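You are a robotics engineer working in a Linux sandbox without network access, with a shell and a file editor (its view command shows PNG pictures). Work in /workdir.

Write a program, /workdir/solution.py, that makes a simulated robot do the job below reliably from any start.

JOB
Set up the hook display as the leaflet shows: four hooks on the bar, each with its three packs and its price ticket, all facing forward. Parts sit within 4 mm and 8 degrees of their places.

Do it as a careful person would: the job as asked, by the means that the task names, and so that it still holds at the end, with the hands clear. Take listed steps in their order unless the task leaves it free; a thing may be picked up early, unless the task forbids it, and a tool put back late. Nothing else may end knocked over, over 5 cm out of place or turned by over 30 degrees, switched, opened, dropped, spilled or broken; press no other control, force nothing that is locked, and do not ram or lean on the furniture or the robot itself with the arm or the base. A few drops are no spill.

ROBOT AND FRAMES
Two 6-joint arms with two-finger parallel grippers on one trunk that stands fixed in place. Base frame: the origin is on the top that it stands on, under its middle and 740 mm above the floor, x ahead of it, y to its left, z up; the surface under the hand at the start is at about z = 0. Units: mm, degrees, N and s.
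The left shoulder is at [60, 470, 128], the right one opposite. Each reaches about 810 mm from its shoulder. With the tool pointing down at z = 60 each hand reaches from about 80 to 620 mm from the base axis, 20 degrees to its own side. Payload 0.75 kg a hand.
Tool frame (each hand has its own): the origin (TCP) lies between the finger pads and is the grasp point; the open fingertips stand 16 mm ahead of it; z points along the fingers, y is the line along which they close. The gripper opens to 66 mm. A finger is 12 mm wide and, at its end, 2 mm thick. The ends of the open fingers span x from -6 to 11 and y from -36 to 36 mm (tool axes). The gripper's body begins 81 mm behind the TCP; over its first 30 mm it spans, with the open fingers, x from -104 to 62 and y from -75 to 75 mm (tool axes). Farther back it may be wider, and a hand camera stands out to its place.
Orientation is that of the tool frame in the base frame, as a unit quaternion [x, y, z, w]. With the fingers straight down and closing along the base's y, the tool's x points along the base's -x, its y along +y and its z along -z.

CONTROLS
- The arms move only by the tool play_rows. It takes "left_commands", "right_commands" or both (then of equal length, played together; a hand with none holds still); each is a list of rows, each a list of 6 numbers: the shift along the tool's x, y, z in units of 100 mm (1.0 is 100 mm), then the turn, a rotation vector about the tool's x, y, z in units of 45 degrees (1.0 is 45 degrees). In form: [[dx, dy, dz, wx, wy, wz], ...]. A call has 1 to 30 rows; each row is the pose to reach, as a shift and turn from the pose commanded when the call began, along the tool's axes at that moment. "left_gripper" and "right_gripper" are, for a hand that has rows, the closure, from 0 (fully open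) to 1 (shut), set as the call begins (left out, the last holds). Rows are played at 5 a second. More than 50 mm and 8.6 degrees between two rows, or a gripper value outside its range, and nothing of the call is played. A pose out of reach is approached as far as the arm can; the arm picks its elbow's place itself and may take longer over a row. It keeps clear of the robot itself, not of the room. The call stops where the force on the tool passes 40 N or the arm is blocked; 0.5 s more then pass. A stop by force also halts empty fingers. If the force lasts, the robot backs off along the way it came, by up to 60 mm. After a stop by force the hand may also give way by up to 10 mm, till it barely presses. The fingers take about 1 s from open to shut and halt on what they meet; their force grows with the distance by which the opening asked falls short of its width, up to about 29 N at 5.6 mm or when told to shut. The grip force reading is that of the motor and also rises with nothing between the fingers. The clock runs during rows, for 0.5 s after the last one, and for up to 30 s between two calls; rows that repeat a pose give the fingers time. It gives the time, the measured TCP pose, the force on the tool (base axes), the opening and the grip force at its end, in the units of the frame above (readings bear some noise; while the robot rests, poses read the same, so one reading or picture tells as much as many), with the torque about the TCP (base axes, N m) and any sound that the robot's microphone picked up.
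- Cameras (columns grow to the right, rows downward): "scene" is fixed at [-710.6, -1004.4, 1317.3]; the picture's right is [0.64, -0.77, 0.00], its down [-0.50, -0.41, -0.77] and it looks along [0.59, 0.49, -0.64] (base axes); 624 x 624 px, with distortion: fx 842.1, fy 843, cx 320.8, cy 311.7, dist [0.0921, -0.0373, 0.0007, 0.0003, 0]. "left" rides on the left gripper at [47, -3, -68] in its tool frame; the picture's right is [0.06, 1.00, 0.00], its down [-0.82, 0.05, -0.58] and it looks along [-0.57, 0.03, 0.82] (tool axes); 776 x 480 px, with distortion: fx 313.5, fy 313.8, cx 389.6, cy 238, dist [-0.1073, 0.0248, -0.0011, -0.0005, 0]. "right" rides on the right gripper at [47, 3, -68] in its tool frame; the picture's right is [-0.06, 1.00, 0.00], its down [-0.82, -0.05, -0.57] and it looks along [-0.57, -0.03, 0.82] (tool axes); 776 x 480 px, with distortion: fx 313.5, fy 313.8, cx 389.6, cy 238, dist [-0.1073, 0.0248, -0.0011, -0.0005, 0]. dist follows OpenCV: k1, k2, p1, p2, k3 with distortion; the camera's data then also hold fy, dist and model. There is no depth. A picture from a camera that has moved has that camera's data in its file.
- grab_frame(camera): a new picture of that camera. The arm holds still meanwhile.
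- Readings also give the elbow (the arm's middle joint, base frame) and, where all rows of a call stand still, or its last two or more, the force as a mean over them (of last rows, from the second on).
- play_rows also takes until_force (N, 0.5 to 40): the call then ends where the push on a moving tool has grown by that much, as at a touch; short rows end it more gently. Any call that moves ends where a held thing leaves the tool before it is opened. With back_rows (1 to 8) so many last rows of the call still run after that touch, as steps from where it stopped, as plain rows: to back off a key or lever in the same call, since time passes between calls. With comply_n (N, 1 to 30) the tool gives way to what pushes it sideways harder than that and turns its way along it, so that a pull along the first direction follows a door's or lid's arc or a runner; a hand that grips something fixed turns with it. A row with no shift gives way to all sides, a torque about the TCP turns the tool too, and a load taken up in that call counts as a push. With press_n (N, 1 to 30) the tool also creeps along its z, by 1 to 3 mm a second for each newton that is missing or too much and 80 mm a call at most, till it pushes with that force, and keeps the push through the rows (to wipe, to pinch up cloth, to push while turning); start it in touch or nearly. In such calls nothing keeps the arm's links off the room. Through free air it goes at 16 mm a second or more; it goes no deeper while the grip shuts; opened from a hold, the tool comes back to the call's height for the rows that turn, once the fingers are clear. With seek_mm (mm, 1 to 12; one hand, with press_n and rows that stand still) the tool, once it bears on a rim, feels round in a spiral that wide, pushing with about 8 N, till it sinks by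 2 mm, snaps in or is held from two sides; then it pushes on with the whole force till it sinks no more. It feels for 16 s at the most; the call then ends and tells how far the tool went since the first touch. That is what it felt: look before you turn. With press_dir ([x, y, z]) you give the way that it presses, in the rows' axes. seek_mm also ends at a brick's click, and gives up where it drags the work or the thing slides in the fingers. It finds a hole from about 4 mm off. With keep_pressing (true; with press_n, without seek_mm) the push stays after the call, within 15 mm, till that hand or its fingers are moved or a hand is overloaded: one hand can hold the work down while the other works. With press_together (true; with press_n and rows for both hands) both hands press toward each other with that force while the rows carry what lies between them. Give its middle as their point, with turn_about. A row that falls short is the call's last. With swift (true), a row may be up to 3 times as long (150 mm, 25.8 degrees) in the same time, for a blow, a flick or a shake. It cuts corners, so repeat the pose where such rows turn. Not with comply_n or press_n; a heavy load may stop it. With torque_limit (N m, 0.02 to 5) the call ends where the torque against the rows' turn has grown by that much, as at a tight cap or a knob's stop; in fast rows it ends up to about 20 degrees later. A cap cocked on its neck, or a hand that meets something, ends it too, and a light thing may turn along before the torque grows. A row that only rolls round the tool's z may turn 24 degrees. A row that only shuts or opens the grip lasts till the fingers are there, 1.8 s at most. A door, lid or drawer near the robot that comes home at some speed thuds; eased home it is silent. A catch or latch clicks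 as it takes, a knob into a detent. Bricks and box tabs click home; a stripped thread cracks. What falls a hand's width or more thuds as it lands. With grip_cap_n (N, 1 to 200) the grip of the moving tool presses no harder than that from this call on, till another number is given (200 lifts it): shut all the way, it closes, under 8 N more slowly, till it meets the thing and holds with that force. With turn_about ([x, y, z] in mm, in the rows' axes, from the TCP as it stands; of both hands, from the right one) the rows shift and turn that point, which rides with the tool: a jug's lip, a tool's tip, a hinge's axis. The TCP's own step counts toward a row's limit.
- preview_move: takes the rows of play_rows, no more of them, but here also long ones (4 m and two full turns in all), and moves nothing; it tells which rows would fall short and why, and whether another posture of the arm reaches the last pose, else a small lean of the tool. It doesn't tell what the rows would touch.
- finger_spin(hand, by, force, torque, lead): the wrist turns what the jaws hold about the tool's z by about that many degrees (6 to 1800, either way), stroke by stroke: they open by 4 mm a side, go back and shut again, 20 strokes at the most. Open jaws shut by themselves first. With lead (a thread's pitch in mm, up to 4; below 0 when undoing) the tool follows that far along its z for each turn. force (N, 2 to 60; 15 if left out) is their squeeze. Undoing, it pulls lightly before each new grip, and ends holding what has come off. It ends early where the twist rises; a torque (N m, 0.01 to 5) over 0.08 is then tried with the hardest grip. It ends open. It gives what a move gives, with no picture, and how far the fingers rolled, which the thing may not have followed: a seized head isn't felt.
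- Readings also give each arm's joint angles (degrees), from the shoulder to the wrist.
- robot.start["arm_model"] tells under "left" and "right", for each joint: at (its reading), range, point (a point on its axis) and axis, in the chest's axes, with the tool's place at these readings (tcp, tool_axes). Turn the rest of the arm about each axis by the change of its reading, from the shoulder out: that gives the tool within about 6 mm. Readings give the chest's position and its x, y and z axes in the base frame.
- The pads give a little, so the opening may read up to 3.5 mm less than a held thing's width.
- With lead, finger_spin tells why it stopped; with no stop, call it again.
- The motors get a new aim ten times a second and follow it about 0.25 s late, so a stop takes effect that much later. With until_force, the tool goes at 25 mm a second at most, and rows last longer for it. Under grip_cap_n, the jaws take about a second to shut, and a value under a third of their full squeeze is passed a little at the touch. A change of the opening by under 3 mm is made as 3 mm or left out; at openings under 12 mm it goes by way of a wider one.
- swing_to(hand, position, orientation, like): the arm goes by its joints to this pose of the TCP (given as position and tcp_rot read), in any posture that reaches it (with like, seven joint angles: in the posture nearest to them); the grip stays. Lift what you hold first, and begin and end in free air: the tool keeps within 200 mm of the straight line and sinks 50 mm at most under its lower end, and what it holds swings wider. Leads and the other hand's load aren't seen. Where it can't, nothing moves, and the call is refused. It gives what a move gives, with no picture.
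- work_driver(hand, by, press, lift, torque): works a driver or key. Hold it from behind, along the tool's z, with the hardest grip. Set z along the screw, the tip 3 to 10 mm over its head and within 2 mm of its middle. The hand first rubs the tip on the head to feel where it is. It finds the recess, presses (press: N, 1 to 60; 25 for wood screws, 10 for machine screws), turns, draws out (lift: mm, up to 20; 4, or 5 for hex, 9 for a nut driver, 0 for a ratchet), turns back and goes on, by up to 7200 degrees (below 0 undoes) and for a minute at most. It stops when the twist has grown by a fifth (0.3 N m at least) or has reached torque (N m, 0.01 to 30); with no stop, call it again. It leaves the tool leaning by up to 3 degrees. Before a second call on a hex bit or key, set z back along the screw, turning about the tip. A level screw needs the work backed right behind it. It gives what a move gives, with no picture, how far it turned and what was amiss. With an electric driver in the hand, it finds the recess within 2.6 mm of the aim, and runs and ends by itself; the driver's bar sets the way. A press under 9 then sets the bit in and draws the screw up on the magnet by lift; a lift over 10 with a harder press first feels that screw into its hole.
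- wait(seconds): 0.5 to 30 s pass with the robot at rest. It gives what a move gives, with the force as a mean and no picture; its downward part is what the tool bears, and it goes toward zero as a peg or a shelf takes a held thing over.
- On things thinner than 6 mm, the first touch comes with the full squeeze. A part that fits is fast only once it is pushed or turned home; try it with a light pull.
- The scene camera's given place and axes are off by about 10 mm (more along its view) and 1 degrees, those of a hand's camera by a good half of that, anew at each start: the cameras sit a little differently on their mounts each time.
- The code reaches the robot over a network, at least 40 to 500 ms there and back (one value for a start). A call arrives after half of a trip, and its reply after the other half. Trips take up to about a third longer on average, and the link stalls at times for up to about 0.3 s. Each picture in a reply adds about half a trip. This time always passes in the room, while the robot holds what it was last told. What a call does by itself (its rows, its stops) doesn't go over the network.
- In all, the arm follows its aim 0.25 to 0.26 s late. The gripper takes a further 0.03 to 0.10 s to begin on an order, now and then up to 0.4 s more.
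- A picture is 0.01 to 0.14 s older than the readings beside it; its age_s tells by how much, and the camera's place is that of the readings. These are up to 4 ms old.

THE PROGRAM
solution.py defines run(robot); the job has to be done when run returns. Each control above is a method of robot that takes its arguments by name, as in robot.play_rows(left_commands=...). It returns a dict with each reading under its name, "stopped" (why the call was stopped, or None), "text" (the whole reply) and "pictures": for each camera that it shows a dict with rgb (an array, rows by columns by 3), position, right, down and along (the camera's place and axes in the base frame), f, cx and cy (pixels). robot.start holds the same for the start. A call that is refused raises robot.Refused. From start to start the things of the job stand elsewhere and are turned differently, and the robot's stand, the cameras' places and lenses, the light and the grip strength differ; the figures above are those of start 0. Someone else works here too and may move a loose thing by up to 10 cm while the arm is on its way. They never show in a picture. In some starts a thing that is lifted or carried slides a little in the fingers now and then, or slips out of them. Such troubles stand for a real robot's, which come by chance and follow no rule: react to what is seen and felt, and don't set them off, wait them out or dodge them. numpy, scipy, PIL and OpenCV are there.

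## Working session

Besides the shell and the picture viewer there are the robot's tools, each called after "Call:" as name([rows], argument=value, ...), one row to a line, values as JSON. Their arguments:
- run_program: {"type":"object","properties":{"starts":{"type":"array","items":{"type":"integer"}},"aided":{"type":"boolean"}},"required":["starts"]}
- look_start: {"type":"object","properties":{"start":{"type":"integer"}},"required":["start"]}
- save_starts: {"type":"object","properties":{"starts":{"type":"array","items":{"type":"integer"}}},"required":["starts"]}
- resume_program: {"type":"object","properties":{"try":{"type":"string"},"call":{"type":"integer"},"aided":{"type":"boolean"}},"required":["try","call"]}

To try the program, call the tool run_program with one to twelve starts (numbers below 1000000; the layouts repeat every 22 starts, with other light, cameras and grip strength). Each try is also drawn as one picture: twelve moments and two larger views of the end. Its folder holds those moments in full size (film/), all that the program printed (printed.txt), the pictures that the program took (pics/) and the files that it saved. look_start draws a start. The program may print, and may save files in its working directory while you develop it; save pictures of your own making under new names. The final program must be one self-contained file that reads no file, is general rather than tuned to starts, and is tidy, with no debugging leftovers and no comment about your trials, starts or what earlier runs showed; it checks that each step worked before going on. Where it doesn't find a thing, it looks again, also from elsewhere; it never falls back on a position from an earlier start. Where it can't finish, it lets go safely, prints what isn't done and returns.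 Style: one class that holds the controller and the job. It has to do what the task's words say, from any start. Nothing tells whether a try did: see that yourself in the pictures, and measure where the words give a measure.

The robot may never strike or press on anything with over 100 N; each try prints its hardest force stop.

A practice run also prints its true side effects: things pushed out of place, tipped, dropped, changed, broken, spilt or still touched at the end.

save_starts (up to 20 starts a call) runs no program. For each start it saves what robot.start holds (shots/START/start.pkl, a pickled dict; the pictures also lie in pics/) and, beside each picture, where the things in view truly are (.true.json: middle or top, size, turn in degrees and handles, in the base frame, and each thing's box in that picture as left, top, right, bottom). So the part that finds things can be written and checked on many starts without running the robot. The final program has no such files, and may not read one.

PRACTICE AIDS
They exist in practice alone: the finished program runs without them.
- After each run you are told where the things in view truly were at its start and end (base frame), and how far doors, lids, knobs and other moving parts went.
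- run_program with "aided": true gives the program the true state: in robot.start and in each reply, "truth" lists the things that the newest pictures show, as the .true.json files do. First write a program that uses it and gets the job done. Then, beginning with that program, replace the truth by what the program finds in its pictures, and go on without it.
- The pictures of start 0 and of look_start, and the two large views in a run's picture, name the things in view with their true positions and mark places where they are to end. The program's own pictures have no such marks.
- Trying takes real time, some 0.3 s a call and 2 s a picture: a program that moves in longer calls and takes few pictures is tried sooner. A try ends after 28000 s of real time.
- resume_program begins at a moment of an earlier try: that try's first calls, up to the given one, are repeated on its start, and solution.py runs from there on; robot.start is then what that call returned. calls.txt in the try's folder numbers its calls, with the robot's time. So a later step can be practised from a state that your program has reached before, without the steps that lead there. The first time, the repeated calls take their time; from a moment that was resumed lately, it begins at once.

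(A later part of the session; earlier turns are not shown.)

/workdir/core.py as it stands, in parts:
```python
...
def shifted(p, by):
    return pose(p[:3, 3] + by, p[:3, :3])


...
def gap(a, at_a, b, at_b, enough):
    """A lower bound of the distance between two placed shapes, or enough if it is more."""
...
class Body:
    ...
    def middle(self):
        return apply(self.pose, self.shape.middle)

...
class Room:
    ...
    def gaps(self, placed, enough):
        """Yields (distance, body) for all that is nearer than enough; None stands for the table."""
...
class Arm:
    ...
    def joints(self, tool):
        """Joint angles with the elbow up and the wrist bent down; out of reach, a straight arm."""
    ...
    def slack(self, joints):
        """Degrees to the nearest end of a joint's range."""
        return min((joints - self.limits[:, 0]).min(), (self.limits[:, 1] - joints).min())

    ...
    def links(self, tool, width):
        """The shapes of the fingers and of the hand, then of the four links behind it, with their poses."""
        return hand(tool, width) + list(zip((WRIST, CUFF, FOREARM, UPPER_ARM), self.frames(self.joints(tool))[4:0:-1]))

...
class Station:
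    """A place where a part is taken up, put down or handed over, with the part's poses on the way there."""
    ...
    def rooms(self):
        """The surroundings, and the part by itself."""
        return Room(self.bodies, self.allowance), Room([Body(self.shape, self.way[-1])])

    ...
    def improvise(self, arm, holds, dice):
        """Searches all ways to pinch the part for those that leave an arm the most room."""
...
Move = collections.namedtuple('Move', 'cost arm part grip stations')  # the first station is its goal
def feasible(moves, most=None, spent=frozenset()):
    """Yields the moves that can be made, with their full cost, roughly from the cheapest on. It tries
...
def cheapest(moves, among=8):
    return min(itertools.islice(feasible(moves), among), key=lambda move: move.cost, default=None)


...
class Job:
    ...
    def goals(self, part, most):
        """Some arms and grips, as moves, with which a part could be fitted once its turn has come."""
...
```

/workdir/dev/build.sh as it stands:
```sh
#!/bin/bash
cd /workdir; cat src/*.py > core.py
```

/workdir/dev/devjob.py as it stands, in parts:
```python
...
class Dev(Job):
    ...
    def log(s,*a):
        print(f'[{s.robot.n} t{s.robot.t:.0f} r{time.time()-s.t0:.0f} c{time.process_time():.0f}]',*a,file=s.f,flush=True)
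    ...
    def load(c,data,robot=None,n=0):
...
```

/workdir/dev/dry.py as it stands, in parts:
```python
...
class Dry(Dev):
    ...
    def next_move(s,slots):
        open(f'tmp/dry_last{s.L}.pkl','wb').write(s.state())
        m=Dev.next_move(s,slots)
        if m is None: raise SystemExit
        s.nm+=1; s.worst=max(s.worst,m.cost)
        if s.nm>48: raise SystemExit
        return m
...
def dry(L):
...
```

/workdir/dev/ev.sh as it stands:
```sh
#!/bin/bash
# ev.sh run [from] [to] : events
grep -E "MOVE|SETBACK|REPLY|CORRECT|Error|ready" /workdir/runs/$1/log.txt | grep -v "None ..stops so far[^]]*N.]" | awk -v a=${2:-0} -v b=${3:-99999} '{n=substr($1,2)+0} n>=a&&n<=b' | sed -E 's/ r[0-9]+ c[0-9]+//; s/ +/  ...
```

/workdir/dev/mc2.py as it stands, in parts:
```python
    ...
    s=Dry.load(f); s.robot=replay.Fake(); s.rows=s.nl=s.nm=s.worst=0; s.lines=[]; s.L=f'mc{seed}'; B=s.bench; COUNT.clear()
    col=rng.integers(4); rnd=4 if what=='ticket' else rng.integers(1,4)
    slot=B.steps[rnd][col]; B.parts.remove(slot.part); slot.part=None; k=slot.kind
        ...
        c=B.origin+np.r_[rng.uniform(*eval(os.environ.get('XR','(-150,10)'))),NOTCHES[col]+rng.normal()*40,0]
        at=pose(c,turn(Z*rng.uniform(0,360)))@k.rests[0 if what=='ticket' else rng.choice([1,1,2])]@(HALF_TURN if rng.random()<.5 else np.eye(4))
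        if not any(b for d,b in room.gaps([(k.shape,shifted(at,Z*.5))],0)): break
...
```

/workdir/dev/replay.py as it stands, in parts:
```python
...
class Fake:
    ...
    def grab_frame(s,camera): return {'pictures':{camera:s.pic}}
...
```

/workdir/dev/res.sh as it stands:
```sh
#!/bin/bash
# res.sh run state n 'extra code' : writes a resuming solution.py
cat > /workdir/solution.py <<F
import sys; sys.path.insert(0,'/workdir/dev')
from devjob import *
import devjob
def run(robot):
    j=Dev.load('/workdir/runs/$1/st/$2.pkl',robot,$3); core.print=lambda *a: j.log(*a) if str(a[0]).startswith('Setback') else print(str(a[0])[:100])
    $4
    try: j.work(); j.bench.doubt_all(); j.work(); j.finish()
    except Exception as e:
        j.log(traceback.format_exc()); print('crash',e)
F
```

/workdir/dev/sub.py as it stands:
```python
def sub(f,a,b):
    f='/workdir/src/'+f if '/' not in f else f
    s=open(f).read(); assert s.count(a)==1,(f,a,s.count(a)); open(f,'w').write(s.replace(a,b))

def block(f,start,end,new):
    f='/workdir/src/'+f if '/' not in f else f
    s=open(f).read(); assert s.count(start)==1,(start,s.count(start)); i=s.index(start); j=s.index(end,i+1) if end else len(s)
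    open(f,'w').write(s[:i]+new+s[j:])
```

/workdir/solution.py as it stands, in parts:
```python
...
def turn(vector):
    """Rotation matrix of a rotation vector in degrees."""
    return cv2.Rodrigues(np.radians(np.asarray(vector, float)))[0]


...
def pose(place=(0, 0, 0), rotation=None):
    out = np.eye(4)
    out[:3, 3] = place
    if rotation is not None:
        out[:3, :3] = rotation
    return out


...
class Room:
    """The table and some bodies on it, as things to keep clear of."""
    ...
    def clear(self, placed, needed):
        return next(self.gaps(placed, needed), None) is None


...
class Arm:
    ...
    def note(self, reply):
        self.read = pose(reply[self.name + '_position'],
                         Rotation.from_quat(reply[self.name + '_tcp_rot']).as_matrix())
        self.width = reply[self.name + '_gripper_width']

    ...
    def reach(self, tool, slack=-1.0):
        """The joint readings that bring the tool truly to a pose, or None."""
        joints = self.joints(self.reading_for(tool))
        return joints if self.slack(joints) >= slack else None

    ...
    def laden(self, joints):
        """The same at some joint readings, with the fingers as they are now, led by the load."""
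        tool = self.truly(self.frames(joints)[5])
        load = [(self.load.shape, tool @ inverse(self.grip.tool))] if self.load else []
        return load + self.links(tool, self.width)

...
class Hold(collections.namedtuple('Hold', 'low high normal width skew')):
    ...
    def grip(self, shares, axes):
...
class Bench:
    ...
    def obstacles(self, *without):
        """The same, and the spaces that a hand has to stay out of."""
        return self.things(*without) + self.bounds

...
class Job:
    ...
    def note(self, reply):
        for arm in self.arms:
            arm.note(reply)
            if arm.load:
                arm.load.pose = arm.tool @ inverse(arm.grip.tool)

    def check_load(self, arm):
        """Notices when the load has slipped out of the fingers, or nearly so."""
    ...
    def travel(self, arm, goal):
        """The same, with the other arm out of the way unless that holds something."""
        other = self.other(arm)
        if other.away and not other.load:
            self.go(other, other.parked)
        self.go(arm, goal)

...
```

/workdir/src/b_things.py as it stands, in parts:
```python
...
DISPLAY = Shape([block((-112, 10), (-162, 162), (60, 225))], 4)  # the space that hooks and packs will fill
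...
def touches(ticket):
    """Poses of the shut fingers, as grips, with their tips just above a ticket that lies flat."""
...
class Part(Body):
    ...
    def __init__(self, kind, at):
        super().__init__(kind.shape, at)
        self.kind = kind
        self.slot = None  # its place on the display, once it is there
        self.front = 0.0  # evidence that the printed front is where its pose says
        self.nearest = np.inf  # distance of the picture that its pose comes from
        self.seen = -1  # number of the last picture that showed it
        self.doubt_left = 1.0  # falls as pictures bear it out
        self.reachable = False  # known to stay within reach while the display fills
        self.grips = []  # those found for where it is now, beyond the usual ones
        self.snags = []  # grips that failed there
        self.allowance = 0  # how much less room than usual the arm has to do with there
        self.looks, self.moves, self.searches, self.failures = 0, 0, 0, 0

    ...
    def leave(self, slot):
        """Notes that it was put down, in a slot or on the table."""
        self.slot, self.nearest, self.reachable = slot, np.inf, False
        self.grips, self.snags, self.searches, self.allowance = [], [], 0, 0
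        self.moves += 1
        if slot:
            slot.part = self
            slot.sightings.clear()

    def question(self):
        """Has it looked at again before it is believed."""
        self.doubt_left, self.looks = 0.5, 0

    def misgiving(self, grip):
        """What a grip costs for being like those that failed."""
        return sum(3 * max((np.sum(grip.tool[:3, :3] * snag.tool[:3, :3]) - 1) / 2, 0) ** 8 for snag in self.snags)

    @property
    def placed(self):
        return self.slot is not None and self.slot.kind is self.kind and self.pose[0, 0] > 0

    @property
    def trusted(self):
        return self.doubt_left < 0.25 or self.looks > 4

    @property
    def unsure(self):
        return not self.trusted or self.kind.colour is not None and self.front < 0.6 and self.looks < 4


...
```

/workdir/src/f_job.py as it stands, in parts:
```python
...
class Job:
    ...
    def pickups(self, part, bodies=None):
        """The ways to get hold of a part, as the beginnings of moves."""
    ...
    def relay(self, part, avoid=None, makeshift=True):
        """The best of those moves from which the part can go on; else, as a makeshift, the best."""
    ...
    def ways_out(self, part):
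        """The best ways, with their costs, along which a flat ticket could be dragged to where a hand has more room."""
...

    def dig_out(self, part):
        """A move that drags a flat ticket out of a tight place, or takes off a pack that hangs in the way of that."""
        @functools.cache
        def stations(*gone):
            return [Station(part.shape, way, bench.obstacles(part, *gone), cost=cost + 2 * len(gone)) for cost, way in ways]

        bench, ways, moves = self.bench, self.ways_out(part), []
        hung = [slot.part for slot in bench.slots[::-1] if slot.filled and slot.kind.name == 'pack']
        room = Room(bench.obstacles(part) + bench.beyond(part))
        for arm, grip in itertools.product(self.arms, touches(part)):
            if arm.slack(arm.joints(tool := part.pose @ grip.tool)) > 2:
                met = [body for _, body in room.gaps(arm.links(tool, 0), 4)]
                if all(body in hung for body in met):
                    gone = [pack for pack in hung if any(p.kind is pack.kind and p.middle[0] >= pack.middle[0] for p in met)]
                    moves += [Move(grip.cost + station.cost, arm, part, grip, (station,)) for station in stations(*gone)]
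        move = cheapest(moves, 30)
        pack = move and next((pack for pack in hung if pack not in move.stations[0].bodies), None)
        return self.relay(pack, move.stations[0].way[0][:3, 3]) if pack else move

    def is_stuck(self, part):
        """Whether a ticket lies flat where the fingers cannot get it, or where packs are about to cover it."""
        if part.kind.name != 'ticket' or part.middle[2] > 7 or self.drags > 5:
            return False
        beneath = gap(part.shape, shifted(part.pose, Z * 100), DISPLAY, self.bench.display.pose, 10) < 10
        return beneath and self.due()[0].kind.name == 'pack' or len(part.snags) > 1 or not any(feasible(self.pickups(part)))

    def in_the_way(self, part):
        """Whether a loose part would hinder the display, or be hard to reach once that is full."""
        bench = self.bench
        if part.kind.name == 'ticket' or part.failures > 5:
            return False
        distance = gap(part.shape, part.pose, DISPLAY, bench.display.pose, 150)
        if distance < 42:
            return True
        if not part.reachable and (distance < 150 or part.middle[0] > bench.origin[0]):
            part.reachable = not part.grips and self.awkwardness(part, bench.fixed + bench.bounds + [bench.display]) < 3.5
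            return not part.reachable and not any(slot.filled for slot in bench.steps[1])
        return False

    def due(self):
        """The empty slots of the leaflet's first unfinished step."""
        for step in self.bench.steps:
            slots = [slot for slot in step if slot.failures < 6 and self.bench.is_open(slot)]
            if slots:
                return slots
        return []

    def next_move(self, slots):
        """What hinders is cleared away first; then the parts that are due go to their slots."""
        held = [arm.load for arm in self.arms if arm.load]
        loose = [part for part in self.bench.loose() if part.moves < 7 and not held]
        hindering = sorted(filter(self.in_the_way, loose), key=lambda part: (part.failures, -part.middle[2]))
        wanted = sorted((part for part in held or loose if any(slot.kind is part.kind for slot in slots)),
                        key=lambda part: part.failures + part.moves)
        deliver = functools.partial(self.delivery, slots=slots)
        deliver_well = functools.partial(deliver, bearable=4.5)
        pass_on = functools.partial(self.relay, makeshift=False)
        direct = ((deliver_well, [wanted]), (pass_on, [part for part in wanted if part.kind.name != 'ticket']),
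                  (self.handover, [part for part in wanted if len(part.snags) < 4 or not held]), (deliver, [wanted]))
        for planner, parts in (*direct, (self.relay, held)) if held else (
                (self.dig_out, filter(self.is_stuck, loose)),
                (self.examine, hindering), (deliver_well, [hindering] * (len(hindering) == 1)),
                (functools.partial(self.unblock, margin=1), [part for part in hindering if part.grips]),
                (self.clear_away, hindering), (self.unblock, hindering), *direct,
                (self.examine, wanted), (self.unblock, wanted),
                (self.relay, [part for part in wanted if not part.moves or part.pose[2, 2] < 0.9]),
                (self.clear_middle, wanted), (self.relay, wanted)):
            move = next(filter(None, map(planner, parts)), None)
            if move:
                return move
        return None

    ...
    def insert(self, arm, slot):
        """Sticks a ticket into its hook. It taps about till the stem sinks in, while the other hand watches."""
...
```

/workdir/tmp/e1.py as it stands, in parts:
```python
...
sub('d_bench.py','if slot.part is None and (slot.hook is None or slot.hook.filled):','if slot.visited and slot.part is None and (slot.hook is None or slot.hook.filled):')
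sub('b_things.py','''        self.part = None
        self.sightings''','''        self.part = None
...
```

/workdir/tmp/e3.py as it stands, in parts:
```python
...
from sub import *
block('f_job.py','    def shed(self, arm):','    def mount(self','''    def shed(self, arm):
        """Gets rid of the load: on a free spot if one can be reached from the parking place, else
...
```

```bash
cd /workdir && sed -i "s/rnd=4 if what=='ticket' else rng.integers(1,4)/rnd=4 if what=='ticket' else rng.integers(int(os.environ.get('R0',1)),4)/" dev/mc2.py && (R0=3 XR='(-110,10)' nohup timeout 1500 python dev/mc2.py 5 pack 30 > tmp/mc5.log 2>&1 &) ; cat >> dev/devjob.py <<'E'
def drop_at(j,x,y,z,yaws=(0,),tilt=0):
    arm=next(a for a in j.arms if a.load); room=Room(j.bench.obstacles())
    for yaw in yaws:
        q=arm.reach(pose(j.bench.origin+(x,y,z),turn(Z*yaw)@turn(Y*tilt))@arm.grip.tool)
        if q is not None and room.clear(arm.laden(q),5): break
    else: raise SystemError('no pose')
    j.travel(arm,q); j.log('INJECTED DROP MOVE',arm.load.middle-j.bench.origin)
    for g in (0.3,1): j.note(j.robot.play_rows(**{arm.name+'_commands':[[0]*6]*4,arm.name+'_gripper':g}))
    name=arm.load.kind.colour+' price'
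    try: j.check_load(arm)
    except Setback as e: j.log('SETBACK',e)
    T=j.robot.grab_frame(camera=arm.name)['truth']; j.log('DROPPED MOVE',[(t['centre'],t['yaw'],t.get('tilt')) for t in T if name in t['name']])
E
dev/res.sh 041_start213 0771 771 'drop_at(j,-35,90,232,(90,-90,70,-70,50,-50))'; cat solution.py
```

```text
import sys; sys.path.insert(0,'/workdir/dev')
from devjob import *
import devjob
def run(robot):
    j=Dev.load('/workdir/runs/041_start213/st/0771.pkl',robot,771); core.print=lambda *a: j.log(*a) if str(a[0]).startswith('Setback') else print(str(a[0])[:100])
    drop_at(j,-35,90,232,(90,-90,70,-70,50,-50))
    try: j.work(); j.bench.doubt_all(); j.work(); j.finish()
    except Exception as e:
        j.log(traceback.format_exc()); print('crash',e)
```

Call:
resume_program(try="041_start213", call=771, aided=true)

```text
start 213: the program ran to its end; ended at 2101 s after 169 calls; force stops 0; side effects: none; picture: runs/044_start213/film.png
truly, at the start (base frame, mm): green price ticket middle [412.0, -428.0, 27.0], turned -90.0 degrees; scourer pack middle [-32.0, -340.0, 52.0], turned 1.0 degrees; scourer pack middle [142.0, 70.0, 52.0], turned 99.0 degrees; scourer pack middle [375.0, -21.0, 52.0], turned -70.0 degrees; display hook middle [494.0, 321.0, 23.0], turned 76.0 degrees; blue price ticket middle [412.0, -332.0, 27.0], turned -90.0 degrees; rim block pack middle [386.0, 82.0, 62.0], turned 50.0 degrees; rim block pack middle [248.0, -36.0, 62.0], turned 172.0 degrees; rim block pack middle [340.0, 384.0, 62.0], turned -102.0 degrees; display hook middle [420.0, 501.0, 23.0], turned 156.0 degrees; red price ticket middle [468.0, -428.0, 27.0], turned -90.0 degrees; lint sheet pack middle [232.0, -274.0,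 67.0], turned 172.0 degrees; lint sheet pack middle [522.0, 190.0, 67.0], turned -161.0 degrees; display hook middle [261.0, 61.0, 23.0], turned -1.0 degrees; yellow price ticket middle [468.0, -332.0, 27.0], turned -90.0 degrees; drain stick pack middle [300.0, 510.0, 57.0], turned 32.0 degrees
truly, at the end (base frame, mm): 
Not done: blue ticket.
```

```bash
cd /workdir; ls runs | tail -3; cat tmp/mc5.log; dev/ev.sh 044_start213 | head -30; grep -E "^ +[+-] " runs/044_start213/log.txt | head
```

```text
042_start141
043_start138
044_start213
5 0 [437. -19.] yellow pack 3 [-52.9 -98.3  24. ] axis -8 moves 3 setbacks 0 undone [] 31s
5 1 [426.  75.] yellow pack 3 [ -94.2 -127.7   13. ] axis -70 moves 1 setbacks 0 undone ['yellow pack 3'] 34s
5 2 [389.  40.] green pack 3 [-35.9  73.5  25. ] axis 54 moves 0 setbacks 0 undone ['green pack 3'] 167s
5 3 [ 439. -113.] blue pack 3 [-60.6 112.3  13. ] axis -27 moves 3 setbacks 0 undone [] 30s
5 4 [436. -23.] yellow pack 3 [-108.1 -135.5   24. ] axis -33 moves 3 setbacks 0 undone [] 33s
5 5 [385. -67.] green pack 3 [-84.2 107.8  13. ] axis -40 moves 3 setbacks 0 undone [] 31s
5 6 [ 437. -107.] green pack 3 [-89.6 135.2  13. ] axis 78 moves 4 setbacks 0 undone [] 28s
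5 7 [ 439. -113.] yellow pack 3 [ -55.6 -126.1   13. ] axis -115 moves 2 setbacks 0 undone [] 26s
5 8 [385. -67.] yellow pack 3 [-95.5 -79.1  13. ] axis 18 moves 2 setbacks 0 undone [] 28s
5 9 [445.  -8.] blue pack 3 [-33.6 -30.3  23. ] axis 99 moves 0 setbacks 0 undone ['blue pack 3'] 178s
5 10 [ 439. -113.] red pack 3 [-64.   22.3  13. ] axis -118 moves 3 setbacks 0 undone [] 28s
5 11 [445.  -8.] yellow pack 3 [-64.4 -93.6  13. ] axis -143 moves 2 setbacks 0 undone [] 26s
5 12 [ 437. -107.] yellow pack 3 [-102.7  -54.5   13. ] axis -28 moves 2 setbacks 0 undone [] 28s
5 13 [445.  -8.] red pack 3 [-66.4 -37.4  22. ] axis -154 moves 2 setbacks 0 undone [] 33s
5 14 [ 437. -107.] green pack 3 [-74.7 121.6  25. ] axis 61 moves 3 setbacks 0 undone [] 27s
5 15 [ 437. -107.] blue pack 3 [-106.6    5.3   13. ] axis 83 moves 3 setbacks 0 undone [] 25s
5 16 [445.  -8.] yellow pack 3 [-128.5 -134.1   13. ] axis -29 moves 3 setbacks 0 undone [] 10s
5 17 [437. -19.] blue pack 3 [-74.7   4.6  23. ] axis 156 moves 2 setbacks 0 undone [] 34s
5 18 [ 437. -107.] blue pack 3 [-108.4   58.6   13. ] axis -18 moves 2 setbacks 0 undone [] 23s
5 19 [445.  -8.] red pack 3 [-53.5  27.3  13. ] axis -103 moves 2 setbacks 0 undone [] 29s
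5 20 [ 439. -113.] blue pack 3 [-79.1  -6.9  23. ] axis 42 moves 3 setbacks 0 undone [] 32s
5 21 [426.  75.] red pack 3 [-72.  -75.1  22. ] axis 90 moves 3 setbacks 0 undone [] 30s
5 22 [436. -23.] green pack 3 [-19.2  70.8  25. ] axis 81 moves 0 setbacks 0 undone ['green pack 3'] 201s
5 23 [426.  75.] red pack 3 [-94.3 -73.   13. ] axis -66 moves 1 setbacks 0 undone ['red pack 3'] 40s
5 24 [385. -67.] yellow pack 3 [ -89.1 -117.2   13. ] axis 88 moves 3 setbacks 0 undone [] 27s
5 25 [426.  75.] red pack 3 [-116.9    5.1   13. ] axis -66 moves 2 setbacks 0 undone [] 22s
5 26 [ 437. -107.] yellow pack 3 [ -61.5 -130.8   13. ] axis -150 moves 3 setbacks 0 undone [] 25s
5 27 [389.  40.] green pack 3 [-37.6  62.7  13. ] axis 101 moves 3 setbacks 0 undone [] 31s
5 28 [426.  75.] yellow pack 3 [-47.3 -70.4  13. ] axis -69 moves 0 setbacks 0 undone ['yellow pack 3'] 153s
5 29 [437. -19.] green pack 3 [-59.   87.7  13. ] axis -174 moves 2 setbacks 0 undone [] 28s
[773 t1633] INJECTED DROP MOVE [-34 89 241]
[774 t1635] REPLY None ['heard: thud']
[777 t1641] SETBACK a blue ticket slipped out of the left hand
[778 t1641] DROPPED MOVE []
[796 t1674] NO MOVE for ['blue ticket'] missing []
[818 t1750] NO MOVE for ['blue ticket'] missing []
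[884 t1919] NO MOVE for ['blue ticket'] missing []
[909 t2004] CORRECT green pack 3 [1.8 0.6 -2.5 -0.4 -0.1 -0.2]
[912 t2008] CORRECTED green pack 3 [1.6 0.6 -2.5 -0.4 -0.1 -0.1] 
[916 t2017] CORRECT green pack 3 [1.8 0.5 -2.7 -0.3 -0.2 0.2]
[919 t2022] CORRECTED green pack 3 [1.6 0.5 -2.7 -0.3 -0.2 0.2] 
[919 t2022] NO MOVE for ['blue ticket'] missing []
     + blue ticket [412.7  68.5  23.2] rest=3 yaw=86
     + blue ticket [412.8  66.4  23.2] rest=3 yaw=-95
     + blue ticket [408.5  65.   23.5] rest=3 yaw=77
     + blue ticket [413.1  70.2  23.7] rest=3 yaw=91
     + blue ticket [413.9  67.7  24.1] rest=3 yaw=87
```

```bash
cd /workdir && grep -B1 -E "^ +[+-] " runs/044_start213/log.txt | cut -c1-100 | head -12; cat dev/m.py | head -20; python dev/m.py 044_start213 0.8 2 $(grep -B1 -E "^ +\+ " runs/044_start213/log.txt | grep -o "^\[[0-9]*" | tr -d '[' | head -4)
```

```text
[790 t1662 r38 c5] look left 0.5s loc=1 [-0.6  0.9  1.   0.   0.  -0.1] unseen=23
     + blue ticket [412.7  68.5  23.2] rest=3 yaw=86
--
[798 t1707 r206 c143] look left 0.6s loc=1 [ 0.  -0.  -1.  -0.2  0.1  0.1] unseen=1196
     + blue ticket [412.8  66.4  23.2] rest=3 yaw=-95
--
[874 t1901 r515 c303] look left 0.5s loc=1 [ 0.  -0.2  0.   0.   0.1  0. ] unseen=20
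     + blue ticket [408.5  65.   23.5] rest=3 yaw=77
--
[886 t1952 r689 c443] look left 0.6s loc=1 [-0.2 -0.9 -0.3  0.1 -0.1 -0. ] unseen=1165
     + blue ticket [413.1  70.2  23.7] rest=3 yaw=91
--
# m.py run scale cols n n n : montage of overlays
import sys,cv2,numpy as np,glob
run,sc,cols=sys.argv[1],float(sys.argv[2]),int(sys.argv[3]); fs=sorted(glob.glob(f'/workdir/runs/{run}/ov/*.jpg'))
ims=[cv2.resize(cv2.imread(min(fs,key=lambda f:abs(int(f[-8:-4])-int(n)))),None,fx=sc,fy=sc,interpolation=cv2.INTER_AREA) for n in sys.argv[4:]]
while len(ims)%cols: ims.append(ims[0]*0)
cv2.imwrite('/workdir/tmp/m.png',np.vstack([np.hstack(ims[i:i+cols]) for i in range(0,len(ims),cols)]))
```

View /workdir/tmp/m.png

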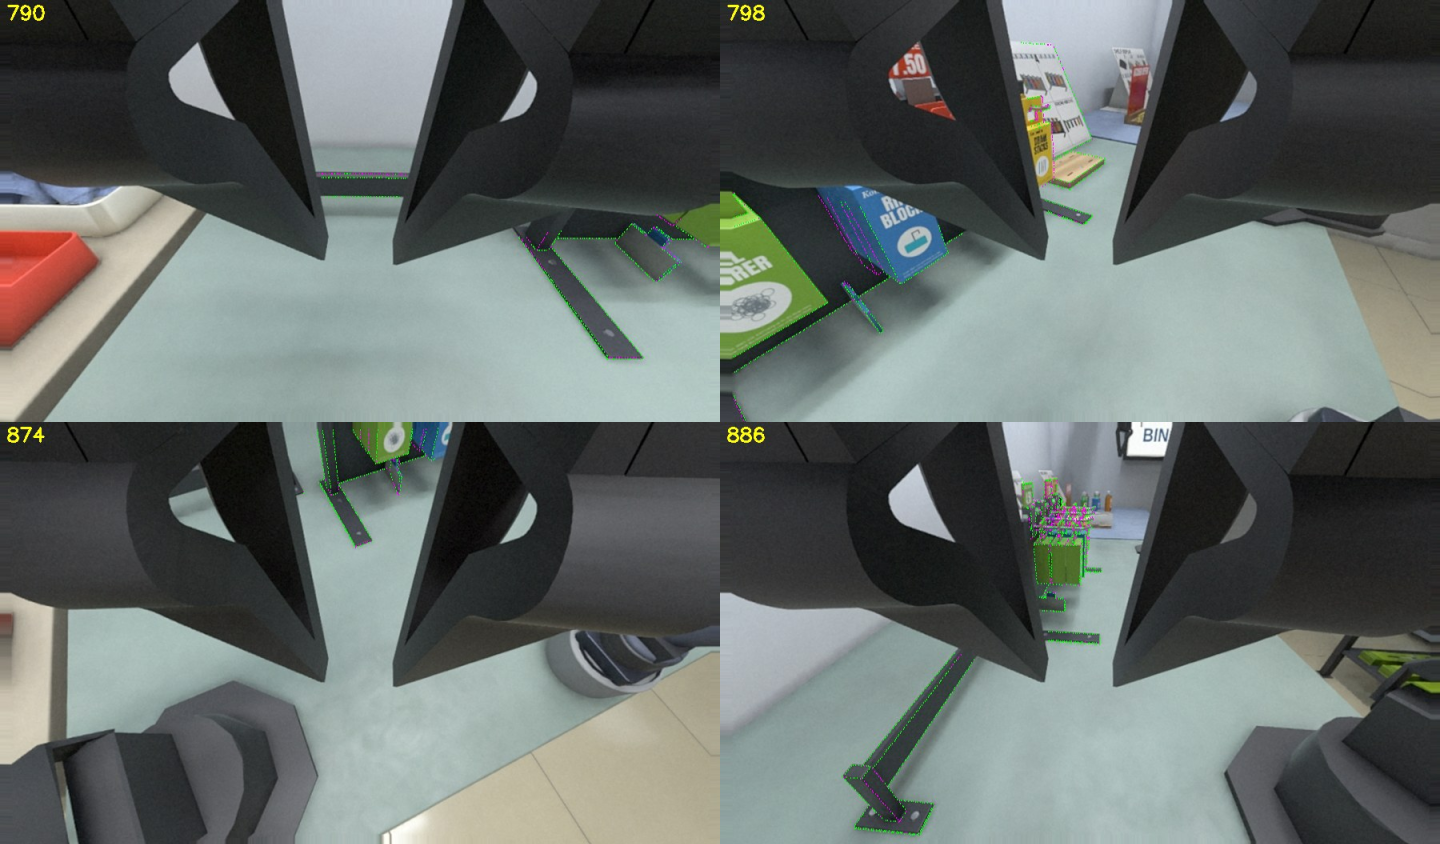

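```bash
cd /workdir && grep -E "MOVE|SETB" tmp/mc5_1.txt tmp/mc5_23.txt | cut -c1-190; python - <<'E'
import sys; sys.path.insert(0,'dev')
from sub import *
block('f_job.py','    def dig_out(','    def in_the_way(','''    def dig_out(self, part):
        """A move that takes off a pack which hangs in the way to a part, or that drags a flat ticket
        out of a tight place."""
        @functools.cache
        def stations(*gone):
            return [Station(part.shape, way, bench.obstacles(part, *gone), cost=cost + 2 * len(gone)) for cost, way in ways]

        bench, moves = self.bench, []
        hung = [slot.part for slot in bench.slots[::-1] if slot.filled and slot.kind.name == 'pack']
        part.allowance = 0
        source, packs = self.source(part, bench.obstacles(part, *hung)), Room(hung)
        if part.flat and self.drags < 6:
            ways, grips, margin = self.ways_out(part), touches(part), 4
        elif not part.flat and source.way and any(np.linalg.norm(pack.middle - part.middle) < 200 for pack in hung):
            for arm in self.arms * (not part.stuck):
                part.grips += source.improvise(arm, part.kind.holds, self.dice)
            ways, grips, margin = [(0, source.way)], part.kind.grips + part.grips, 25
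        else:
            return None
        for arm, grip in itertools.product(self.arms, grips):
            tool = part.pose @ grip.tool
            if arm.slack(arm.joints(tool)) > 2 and source.rooms[0].clear(links := arm.links(tool, grip.opening), 2):
                met = [pack for _, pack in packs.gaps(links, margin) if pack]
                gone = [pack for pack in hung if any(p.kind is pack.kind and p.middle[0] >= pack.middle[0] for p in met)]
                moves += [Move(grip.cost + part.misgiving(grip) + station.cost, arm, part, grip, (station,))
                          for station in stations(*gone) if all(pack.moves < 5 for pack in gone)]
        move = cheapest(moves, 30)
        part.stuck = move is not None
        for pack in hung if move else ():
            if pack not in move.stations[0].bodies:
                return self.relay(pack, part.middle - X * 160)
        return move if part.flat else None

    def is_stuck(self, part):
        """Whether a part has to be dug out. A flat ticket has to if the fingers cannot get it, or if
        packs are about to cover it."""
        if part.stuck or len(part.snags) > 2 or not part.flat:
            return part.stuck or len(part.snags) > 2
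        beneath = gap(part.shape, shifted(part.pose, Z * 100), DISPLAY, self.bench.display.pose, 10) < 10
        return beneath and self.due()[0].kind.name == 'pack' or not any(feasible(self.pickups(part)))

''')
sub('f_job.py','''        if part.kind.name == 'ticket' or part.failures > 5:
            return False
        distance = gap(part.shape, part.pose, DISPLAY, bench.display.pose, 150)
        if distance < 42:
''','''        if part.kind.name == 'ticket' and not part.stuck or part.failures > 5:
            return False
        distance = gap(part.shape, part.pose, DISPLAY, bench.display.pose, 150)
        if distance < 42 or part.stuck:
''')
sub('f_job.py','''(self.clear_middle, wanted), (self.relay, wanted)):''','''(self.clear_middle, wanted), (self.relay, wanted), (self.dig_out, wanted)):''')
sub('b_things.py','''        self.grips = []  # those found''','''        self.stuck = False  # where it has to be dug out
        self.grips = []  # those found''')
sub('b_things.py','''self.slot, self.nearest, self.reachable = slot, np.inf, False''','''self.slot, self.nearest, self.reachable, self.stuck = slot, np.inf, False, False''')
sub('b_things.py','''    @property
    def trusted(self):''','''    @property
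    def flat(self):
        """Whether it is a ticket that lies flat on the table."""
        return self.kind.name == 'ticket' and self.middle[2] < 7

    @property
    def trusted(self):''')
E
grep -n "allowance" src/f_job.py
```

```text
tmp/mc5_1.txt:[c51] MOVE right yellow pack [331.4 -52.5  13. ] -> [170.6  95.2  81.7] cost 8.6 approach [-0.6 -0.8  0.2] closing [ 0.8 -0.6  0. ] plan 19.1s
tmp/mc5_1.txt:[c66] NO MOVE for ['yellow pack 3'] missing ['hook', 'green pack', 'blue pack', 'red pack', 'yellow pack', 'green ticket', 'blue ticket', 'red ticket', 'yellow ticket']
tmp/mc5_23.txt:[c1142] MOVE right red pack [331.3   2.2  13. ] -> [220.6 145.2 101.7] cost 7.8 approach [-0.6 -0.8  0.3] closing [ 0.8 -0.5  0.2] plan 22.6s
tmp/mc5_23.txt:[c1160] NO MOVE for ['red pack 3'] missing ['hook', 'green pack', 'blue pack', 'red pack', 'yellow pack', 'green ticket', 'blue ticket', 'red ticket', 'yellow ticket']
278:        return Station(part.shape, way_up(part, bodies), bodies + self.bench.beyond(part), allowance=part.allowance)
308:                    part.allowance = min(1.5 * part.searches, 6)
485:        part.allowance = 0
```

```bash
cd /workdir && dev/build.sh && cat > dev/g1.py <<'E'
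from dry import *
STATES=[sorted(f for f in glob.glob(r+'/st/0*.pkl'))[-1] for r in sorted(glob.glob('runs/040_*')) if glob.glob(r+'/st/07*.pkl')]
for f in STATES:
    s=Dry.load(f); B=s.bench
    for x in B.steps[4]: B.parts.remove(x.part); x.part=None
    out=[]
    for x in B.steps[3]:
        p=x.part; x.part=None; p.slot=None
        G=s.goals(p,60); out.append((sum(g.arm is s.arms[0] for g in G),sum(g.arm is s.arms[1] for g in G))); x.part=p; p.slot=x
    print(f,B.origin,out)
E
python dev/g1.py; R0=3 XR='(-110,10)' ONLY=1 python dev/mc2.py 5 pack 2 -v | grep -E "MOVE|SETB|undone" | cut -c1-150
```

```text
runs/040_start110/st/0748.pkl [444.9  -8.2  -0. ] [(37, 0), (34, 22), (13, 39), (0, 36)]
runs/040_start111/st/0752.pkl [389.3  40.4  -0. ] [(38, 0), (38, 12), (26, 32), (6, 37)]
runs/040_start112/st/0742.pkl [436.  -23.1  -0. ] [(39, 0), (35, 21), (14, 38), (0, 38)]
runs/040_start114/st/0761.pkl [385.1 -67.2  -0. ] [(38, 13), (24, 34), (4, 39), (0, 38)]
runs/040_start115/st/0769.pkl [ 437.3 -106.5   -0. ] [(32, 26), (12, 39), (0, 39), (0, 37)]
runs/040_start117/st/0798.pkl [ 438.8 -112.6   -0. ] [(32, 23), (12, 37), (0, 38), (0, 37)]
runs/040_start121/st/0872.pkl [437.3 -19.1  -0. ] [(39, 0), (35, 21), (13, 38), (0, 39)]
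runs/040_start122/st/0831.pkl [425.6  75.2   0. ] [(37, 0), (39, 0), (38, 20), (19, 37)]
runs/040_start123/st/0753.pkl [438.3  -8.   -0. ] [(37, 0), (35, 21), (14, 37), (0, 39)]
[c20] MOVE right yellow pack [331.4 -52.5  13. ] -> [170.6  95.2  81.7] cost 8.6 approach [-0.6 -0.8  0.2] closing [ 0.8 -0.6  0. ] plan 19.4s
[c37] NO MOVE for ['yellow pack 3'] missing ['hook', 'green pack', 'blue pack', 'red pack', 'yellow pack', 'green ticket', 'blue ticket', 'red ticket'
5 1 [426.  75.] yellow pack 3 [ -94.2 -127.7   13. ] axis -70 moves 1 setbacks 0 undone ['yellow pack 3'] 36s
```

```bash
cd /workdir && python - <<'E'
import sys; sys.path.insert(0,'dev')
from sub import *
sub('f_job.py','''        part.allowance = 0
        source, packs''','''        source, packs''')
sub('f_job.py','''        if part.stuck or len(part.snags) > 2 or not part.flat:
            return part.stuck or len(part.snags) > 2
        beneath = gap(part.shape, shifted(part.pose, Z * 100), DISPLAY, self.bench.display.pose, 10) < 10
        return beneath and self.due()[0].kind.name == 'pack' or not any(feasible(self.pickups(part)))
''','''        if part.stuck or len(part.snags) > 2:
            return True
        beneath = gap(part.shape, shifted(part.pose, Z * 100), DISPLAY, self.bench.display.pose, 10) < 10
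        return part.flat and (beneath and self.due()[0].kind.name == 'pack' or not any(feasible(self.pickups(part))))
''')
sub('/workdir/dev/mc2.py',"k.rests[0 if what=='ticket' else","k.rests[int(os.environ.get('REST',0)) if what=='ticket' else")
sub('/workdir/dev/dry.py',"if m is None: raise SystemExit\n","if m is None and not any(a.load for a in s.arms): raise SystemExit\n        if m is None: return m\n")
E
dev/build.sh
(R0=3 XR='(-110,10)' ONLY=2 timeout 420 python dev/mc2.py 5 pack 3 -v | grep --line-buffered -E "MOVE|SETB|undone|Error" | cut -c1-150 > tmp/mc1.log & REST=3 XR='(-50,10)' timeout 420 python dev/mc2.py 6 ticket 1 -v | grep --line-buffered -E "MOVE|SETB|undone|Error" | cut -c1-150 > tmp/mc2.log; wait); cat tmp/mc1.log tmp/mc2.log
```

```text
[c189] MOVE right red pack [308.5  -3.9 131.4] -> [159.3 -89.6 101.7] cost 10.0 approach [ 0.3  0.  -1. ] closing [-0. -1. -0.] plan 187.8s
[c194] MOVE right blue pack [308.7  85.2 136.7] -> [ 184.3 -189.6   91.7] cost 11.4 approach [ 0.9  0.  -0.5] closing [0. 1. 0.] plan 4.5s
[c197] MOVE right red pack [336.5  -4.4 131. ] -> [  84.3 -139.6  101.7] cost 1.0 approach [ 0.3  0.  -1. ] closing [-0. -1. -0.] plan 2.6s
[c200] MOVE left blue pack [336.1  84.7 136.3] -> [309.3 335.4  91.7] cost 1.6 approach [ 0.3  0.  -1. ] closing [-0. -1. -0.] plan 2.3s
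[c204] MOVE left red pack [365.   -4.8 131.3] -> [209.3 335.4 101.7] cost 1.2 approach [ 0.3  0.  -0.9] closing [0. 1. 0.] plan 2.5s
[c207] MOVE left blue pack [364.2  86.1 134.5] -> [ 84.3 285.4  91.7] cost 1.3 approach [ 0.3  0.  -1. ] closing [0. 1. 0.] plan 2.4s
[c218] MOVE left green pack [353.4 113.9  25. ] -> [289.6 441.4  25. ] cost 4.8 approach [-0.  -0.7  0.7] closing [-1.  0. -0.] plan 10.3s
[c227] MOVE left blue pack [ 84.3 285.4  62. ] -> blue pack 1 cost 0.4 approach [ 0.3  0.  -1. ] closing [0. 1. 0.] plan 0.5s
[c229] MOVE left red pack [209.3 335.4  67. ] -> red pack 1 cost 0.5 approach [ 0.3  0.  -0.9] closing [0. 1. 0.] plan 0.6s
[c230] MOVE left blue pack [309.3 335.4  62. ] -> blue pack 2 cost 0.5 approach [ 0.3  0.  -1. ] closing [-0. -1. -0.] plan 0.4s
[c231] MOVE right red pack [159.3 -89.6  67. ] -> red pack 2 cost 1.1 approach [ 0.3  0.  -1. ] closing [-0. -1. -0.] plan 0.4s
[c232] MOVE right red pack [  84.3 -139.6   67. ] -> red pack 3 cost 0.5 approach [ 0.3  0.  -1. ] closing [-0. -1. -0.] plan 0.3s
[c234] MOVE right blue pack [ 184.3 -189.6   62. ] -> blue pack 3 cost 1.6 approach [ 0.9  0.  -0.5] closing [0. 1. 0.] plan 1.3s
[c236] MOVE left green pack [284.3 460.4  25. ] -> [309.3 435.4  71.7] cost 3.1 approach [ 0.  -0.9 -0.5] closing [1. 0. 0.] plan 1.4s
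[c237] MOVE left green pack [309.3 435.4  52. ] -> green pack 3 cost 0.6 approach [ 0.3  0.  -1. ] closing [-0. -1. -0.] plan 0.3s
5 2 [389.  40.] green pack 3 [-35.9  73.5  25. ] axis 54 moves 15 setbacks 0 undone [] 237s
[c14] MOVE right red ticket [ 407.9 -253.7   23. ] -> [232.3 -11.5  33. ] cost 12.7 approach [0.2 0.8 0.6] closing [ 1.  -0.2 -0.1] plan 13.1s
[c21] MOVE left red ticket [232.3 -11.5  23. ] -> [193.7   9.8 270.8] HANDOVER cost 5.5 approach [0.  0.5 0.9] closing [1. 0. 0.] plan 1.7s
[c22] MOVE right red ticket [185.7   3.9 272. ] -> red ticket cost 0.2 approach [ 0.   0.2 -1. ] closing [1. 0. 0.] plan 0.0s
6 0 [ 437. -107.] red ticket 4 [ -29.4 -147.1   23. ] axis 45 moves 3 setbacks 0 undone [] 22s
```

```bash
cd /workdir && ls && ls dev runs | tail -80 && cat dev/res.sh dev/build.sh && cat solution.py && wc -l src/*.py
```

```text
__pycache__
core.py
crop.py
dev
old
pics
runs
shots
solution.py
src
src_v1
src_v2
src_v3
src_v4
src_v5
src_v6
src_v7
src_v8
start0
tmp
032_start61
032_start62
033_start64
033_start65
034_start65
034_start66
034_start67
034_start68
034_start70
034_start72
034_start73
034_start77
034_start80
034_start81
034_start82
034_start85
035_start103
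035_start75
035_start81
035_start87
035_start97
036_start81
037_start103
037_start15
037_start18
037_start37
037_start43
037_start81
038_start112
038_start113
038_start115
038_start116
038_start118
038_start119
038_start120
038_start122
038_start123
038_start125
038_start127
038_start128
039_start122
039_start123
040_start101
040_start110
040_start111
040_start112
040_start114
040_start115
040_start117
040_start121
040_start122
040_start123
040_start124
040_start126
041_start201
041_start204
041_start206
041_start207
041_start208
041_start213
041_start215
041_start216
041_start217
041_start218
041_start219
041_start235
042_start130
042_start131
042_start132
042_start133
042_start134
042_start135
042_start136
042_start137
042_start138
042_start139
042_start140
042_start141
043_start138
044_start213
#!/bin/bash
# res.sh run state n 'extra code' : writes a resuming solution.py
cat > /workdir/solution.py <<F
import sys; sys.path.insert(0,'/workdir/dev')
from devjob import *
import devjob
def run(robot):
    j=Dev.load('/workdir/runs/$1/st/$2.pkl',robot,$3); core.print=lambda *a: j.log(*a) if str(a[0]).startswith('Setback') else print(str(a[0])[:100])
    $4
    try: j.work(); j.bench.doubt_all(); j.work(); j.finish()
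    except Exception as e:
        j.log(traceback.format_exc()); print('crash',e)
F
#!/bin/bash
cd /workdir; cat src/*.py > core.py
import sys; sys.path.insert(0,'/workdir/dev')
from devjob import *
import devjob
def run(robot):
    j=Dev.load('/workdir/runs/041_start213/st/0771.pkl',robot,771); core.print=lambda *a: j.log(*a) if str(a[0]).startswith('Setback') else print(str(a[0])[:100])
    drop_at(j,-35,90,232,(90,-90,70,-70,50,-50))
    try: j.work(); j.bench.doubt_all(); j.work(); j.finish()
    except Exception as e:
        j.log(traceback.format_exc()); print('crash',e)
   279 src/a_geometry.py
   188 src/b_arm.py
   402 src/b_things.py
   394 src/c_vision.py
   454 src/d_bench.py
   244 src/e_plan.py
   940 src/f_job.py
  2901 total
```

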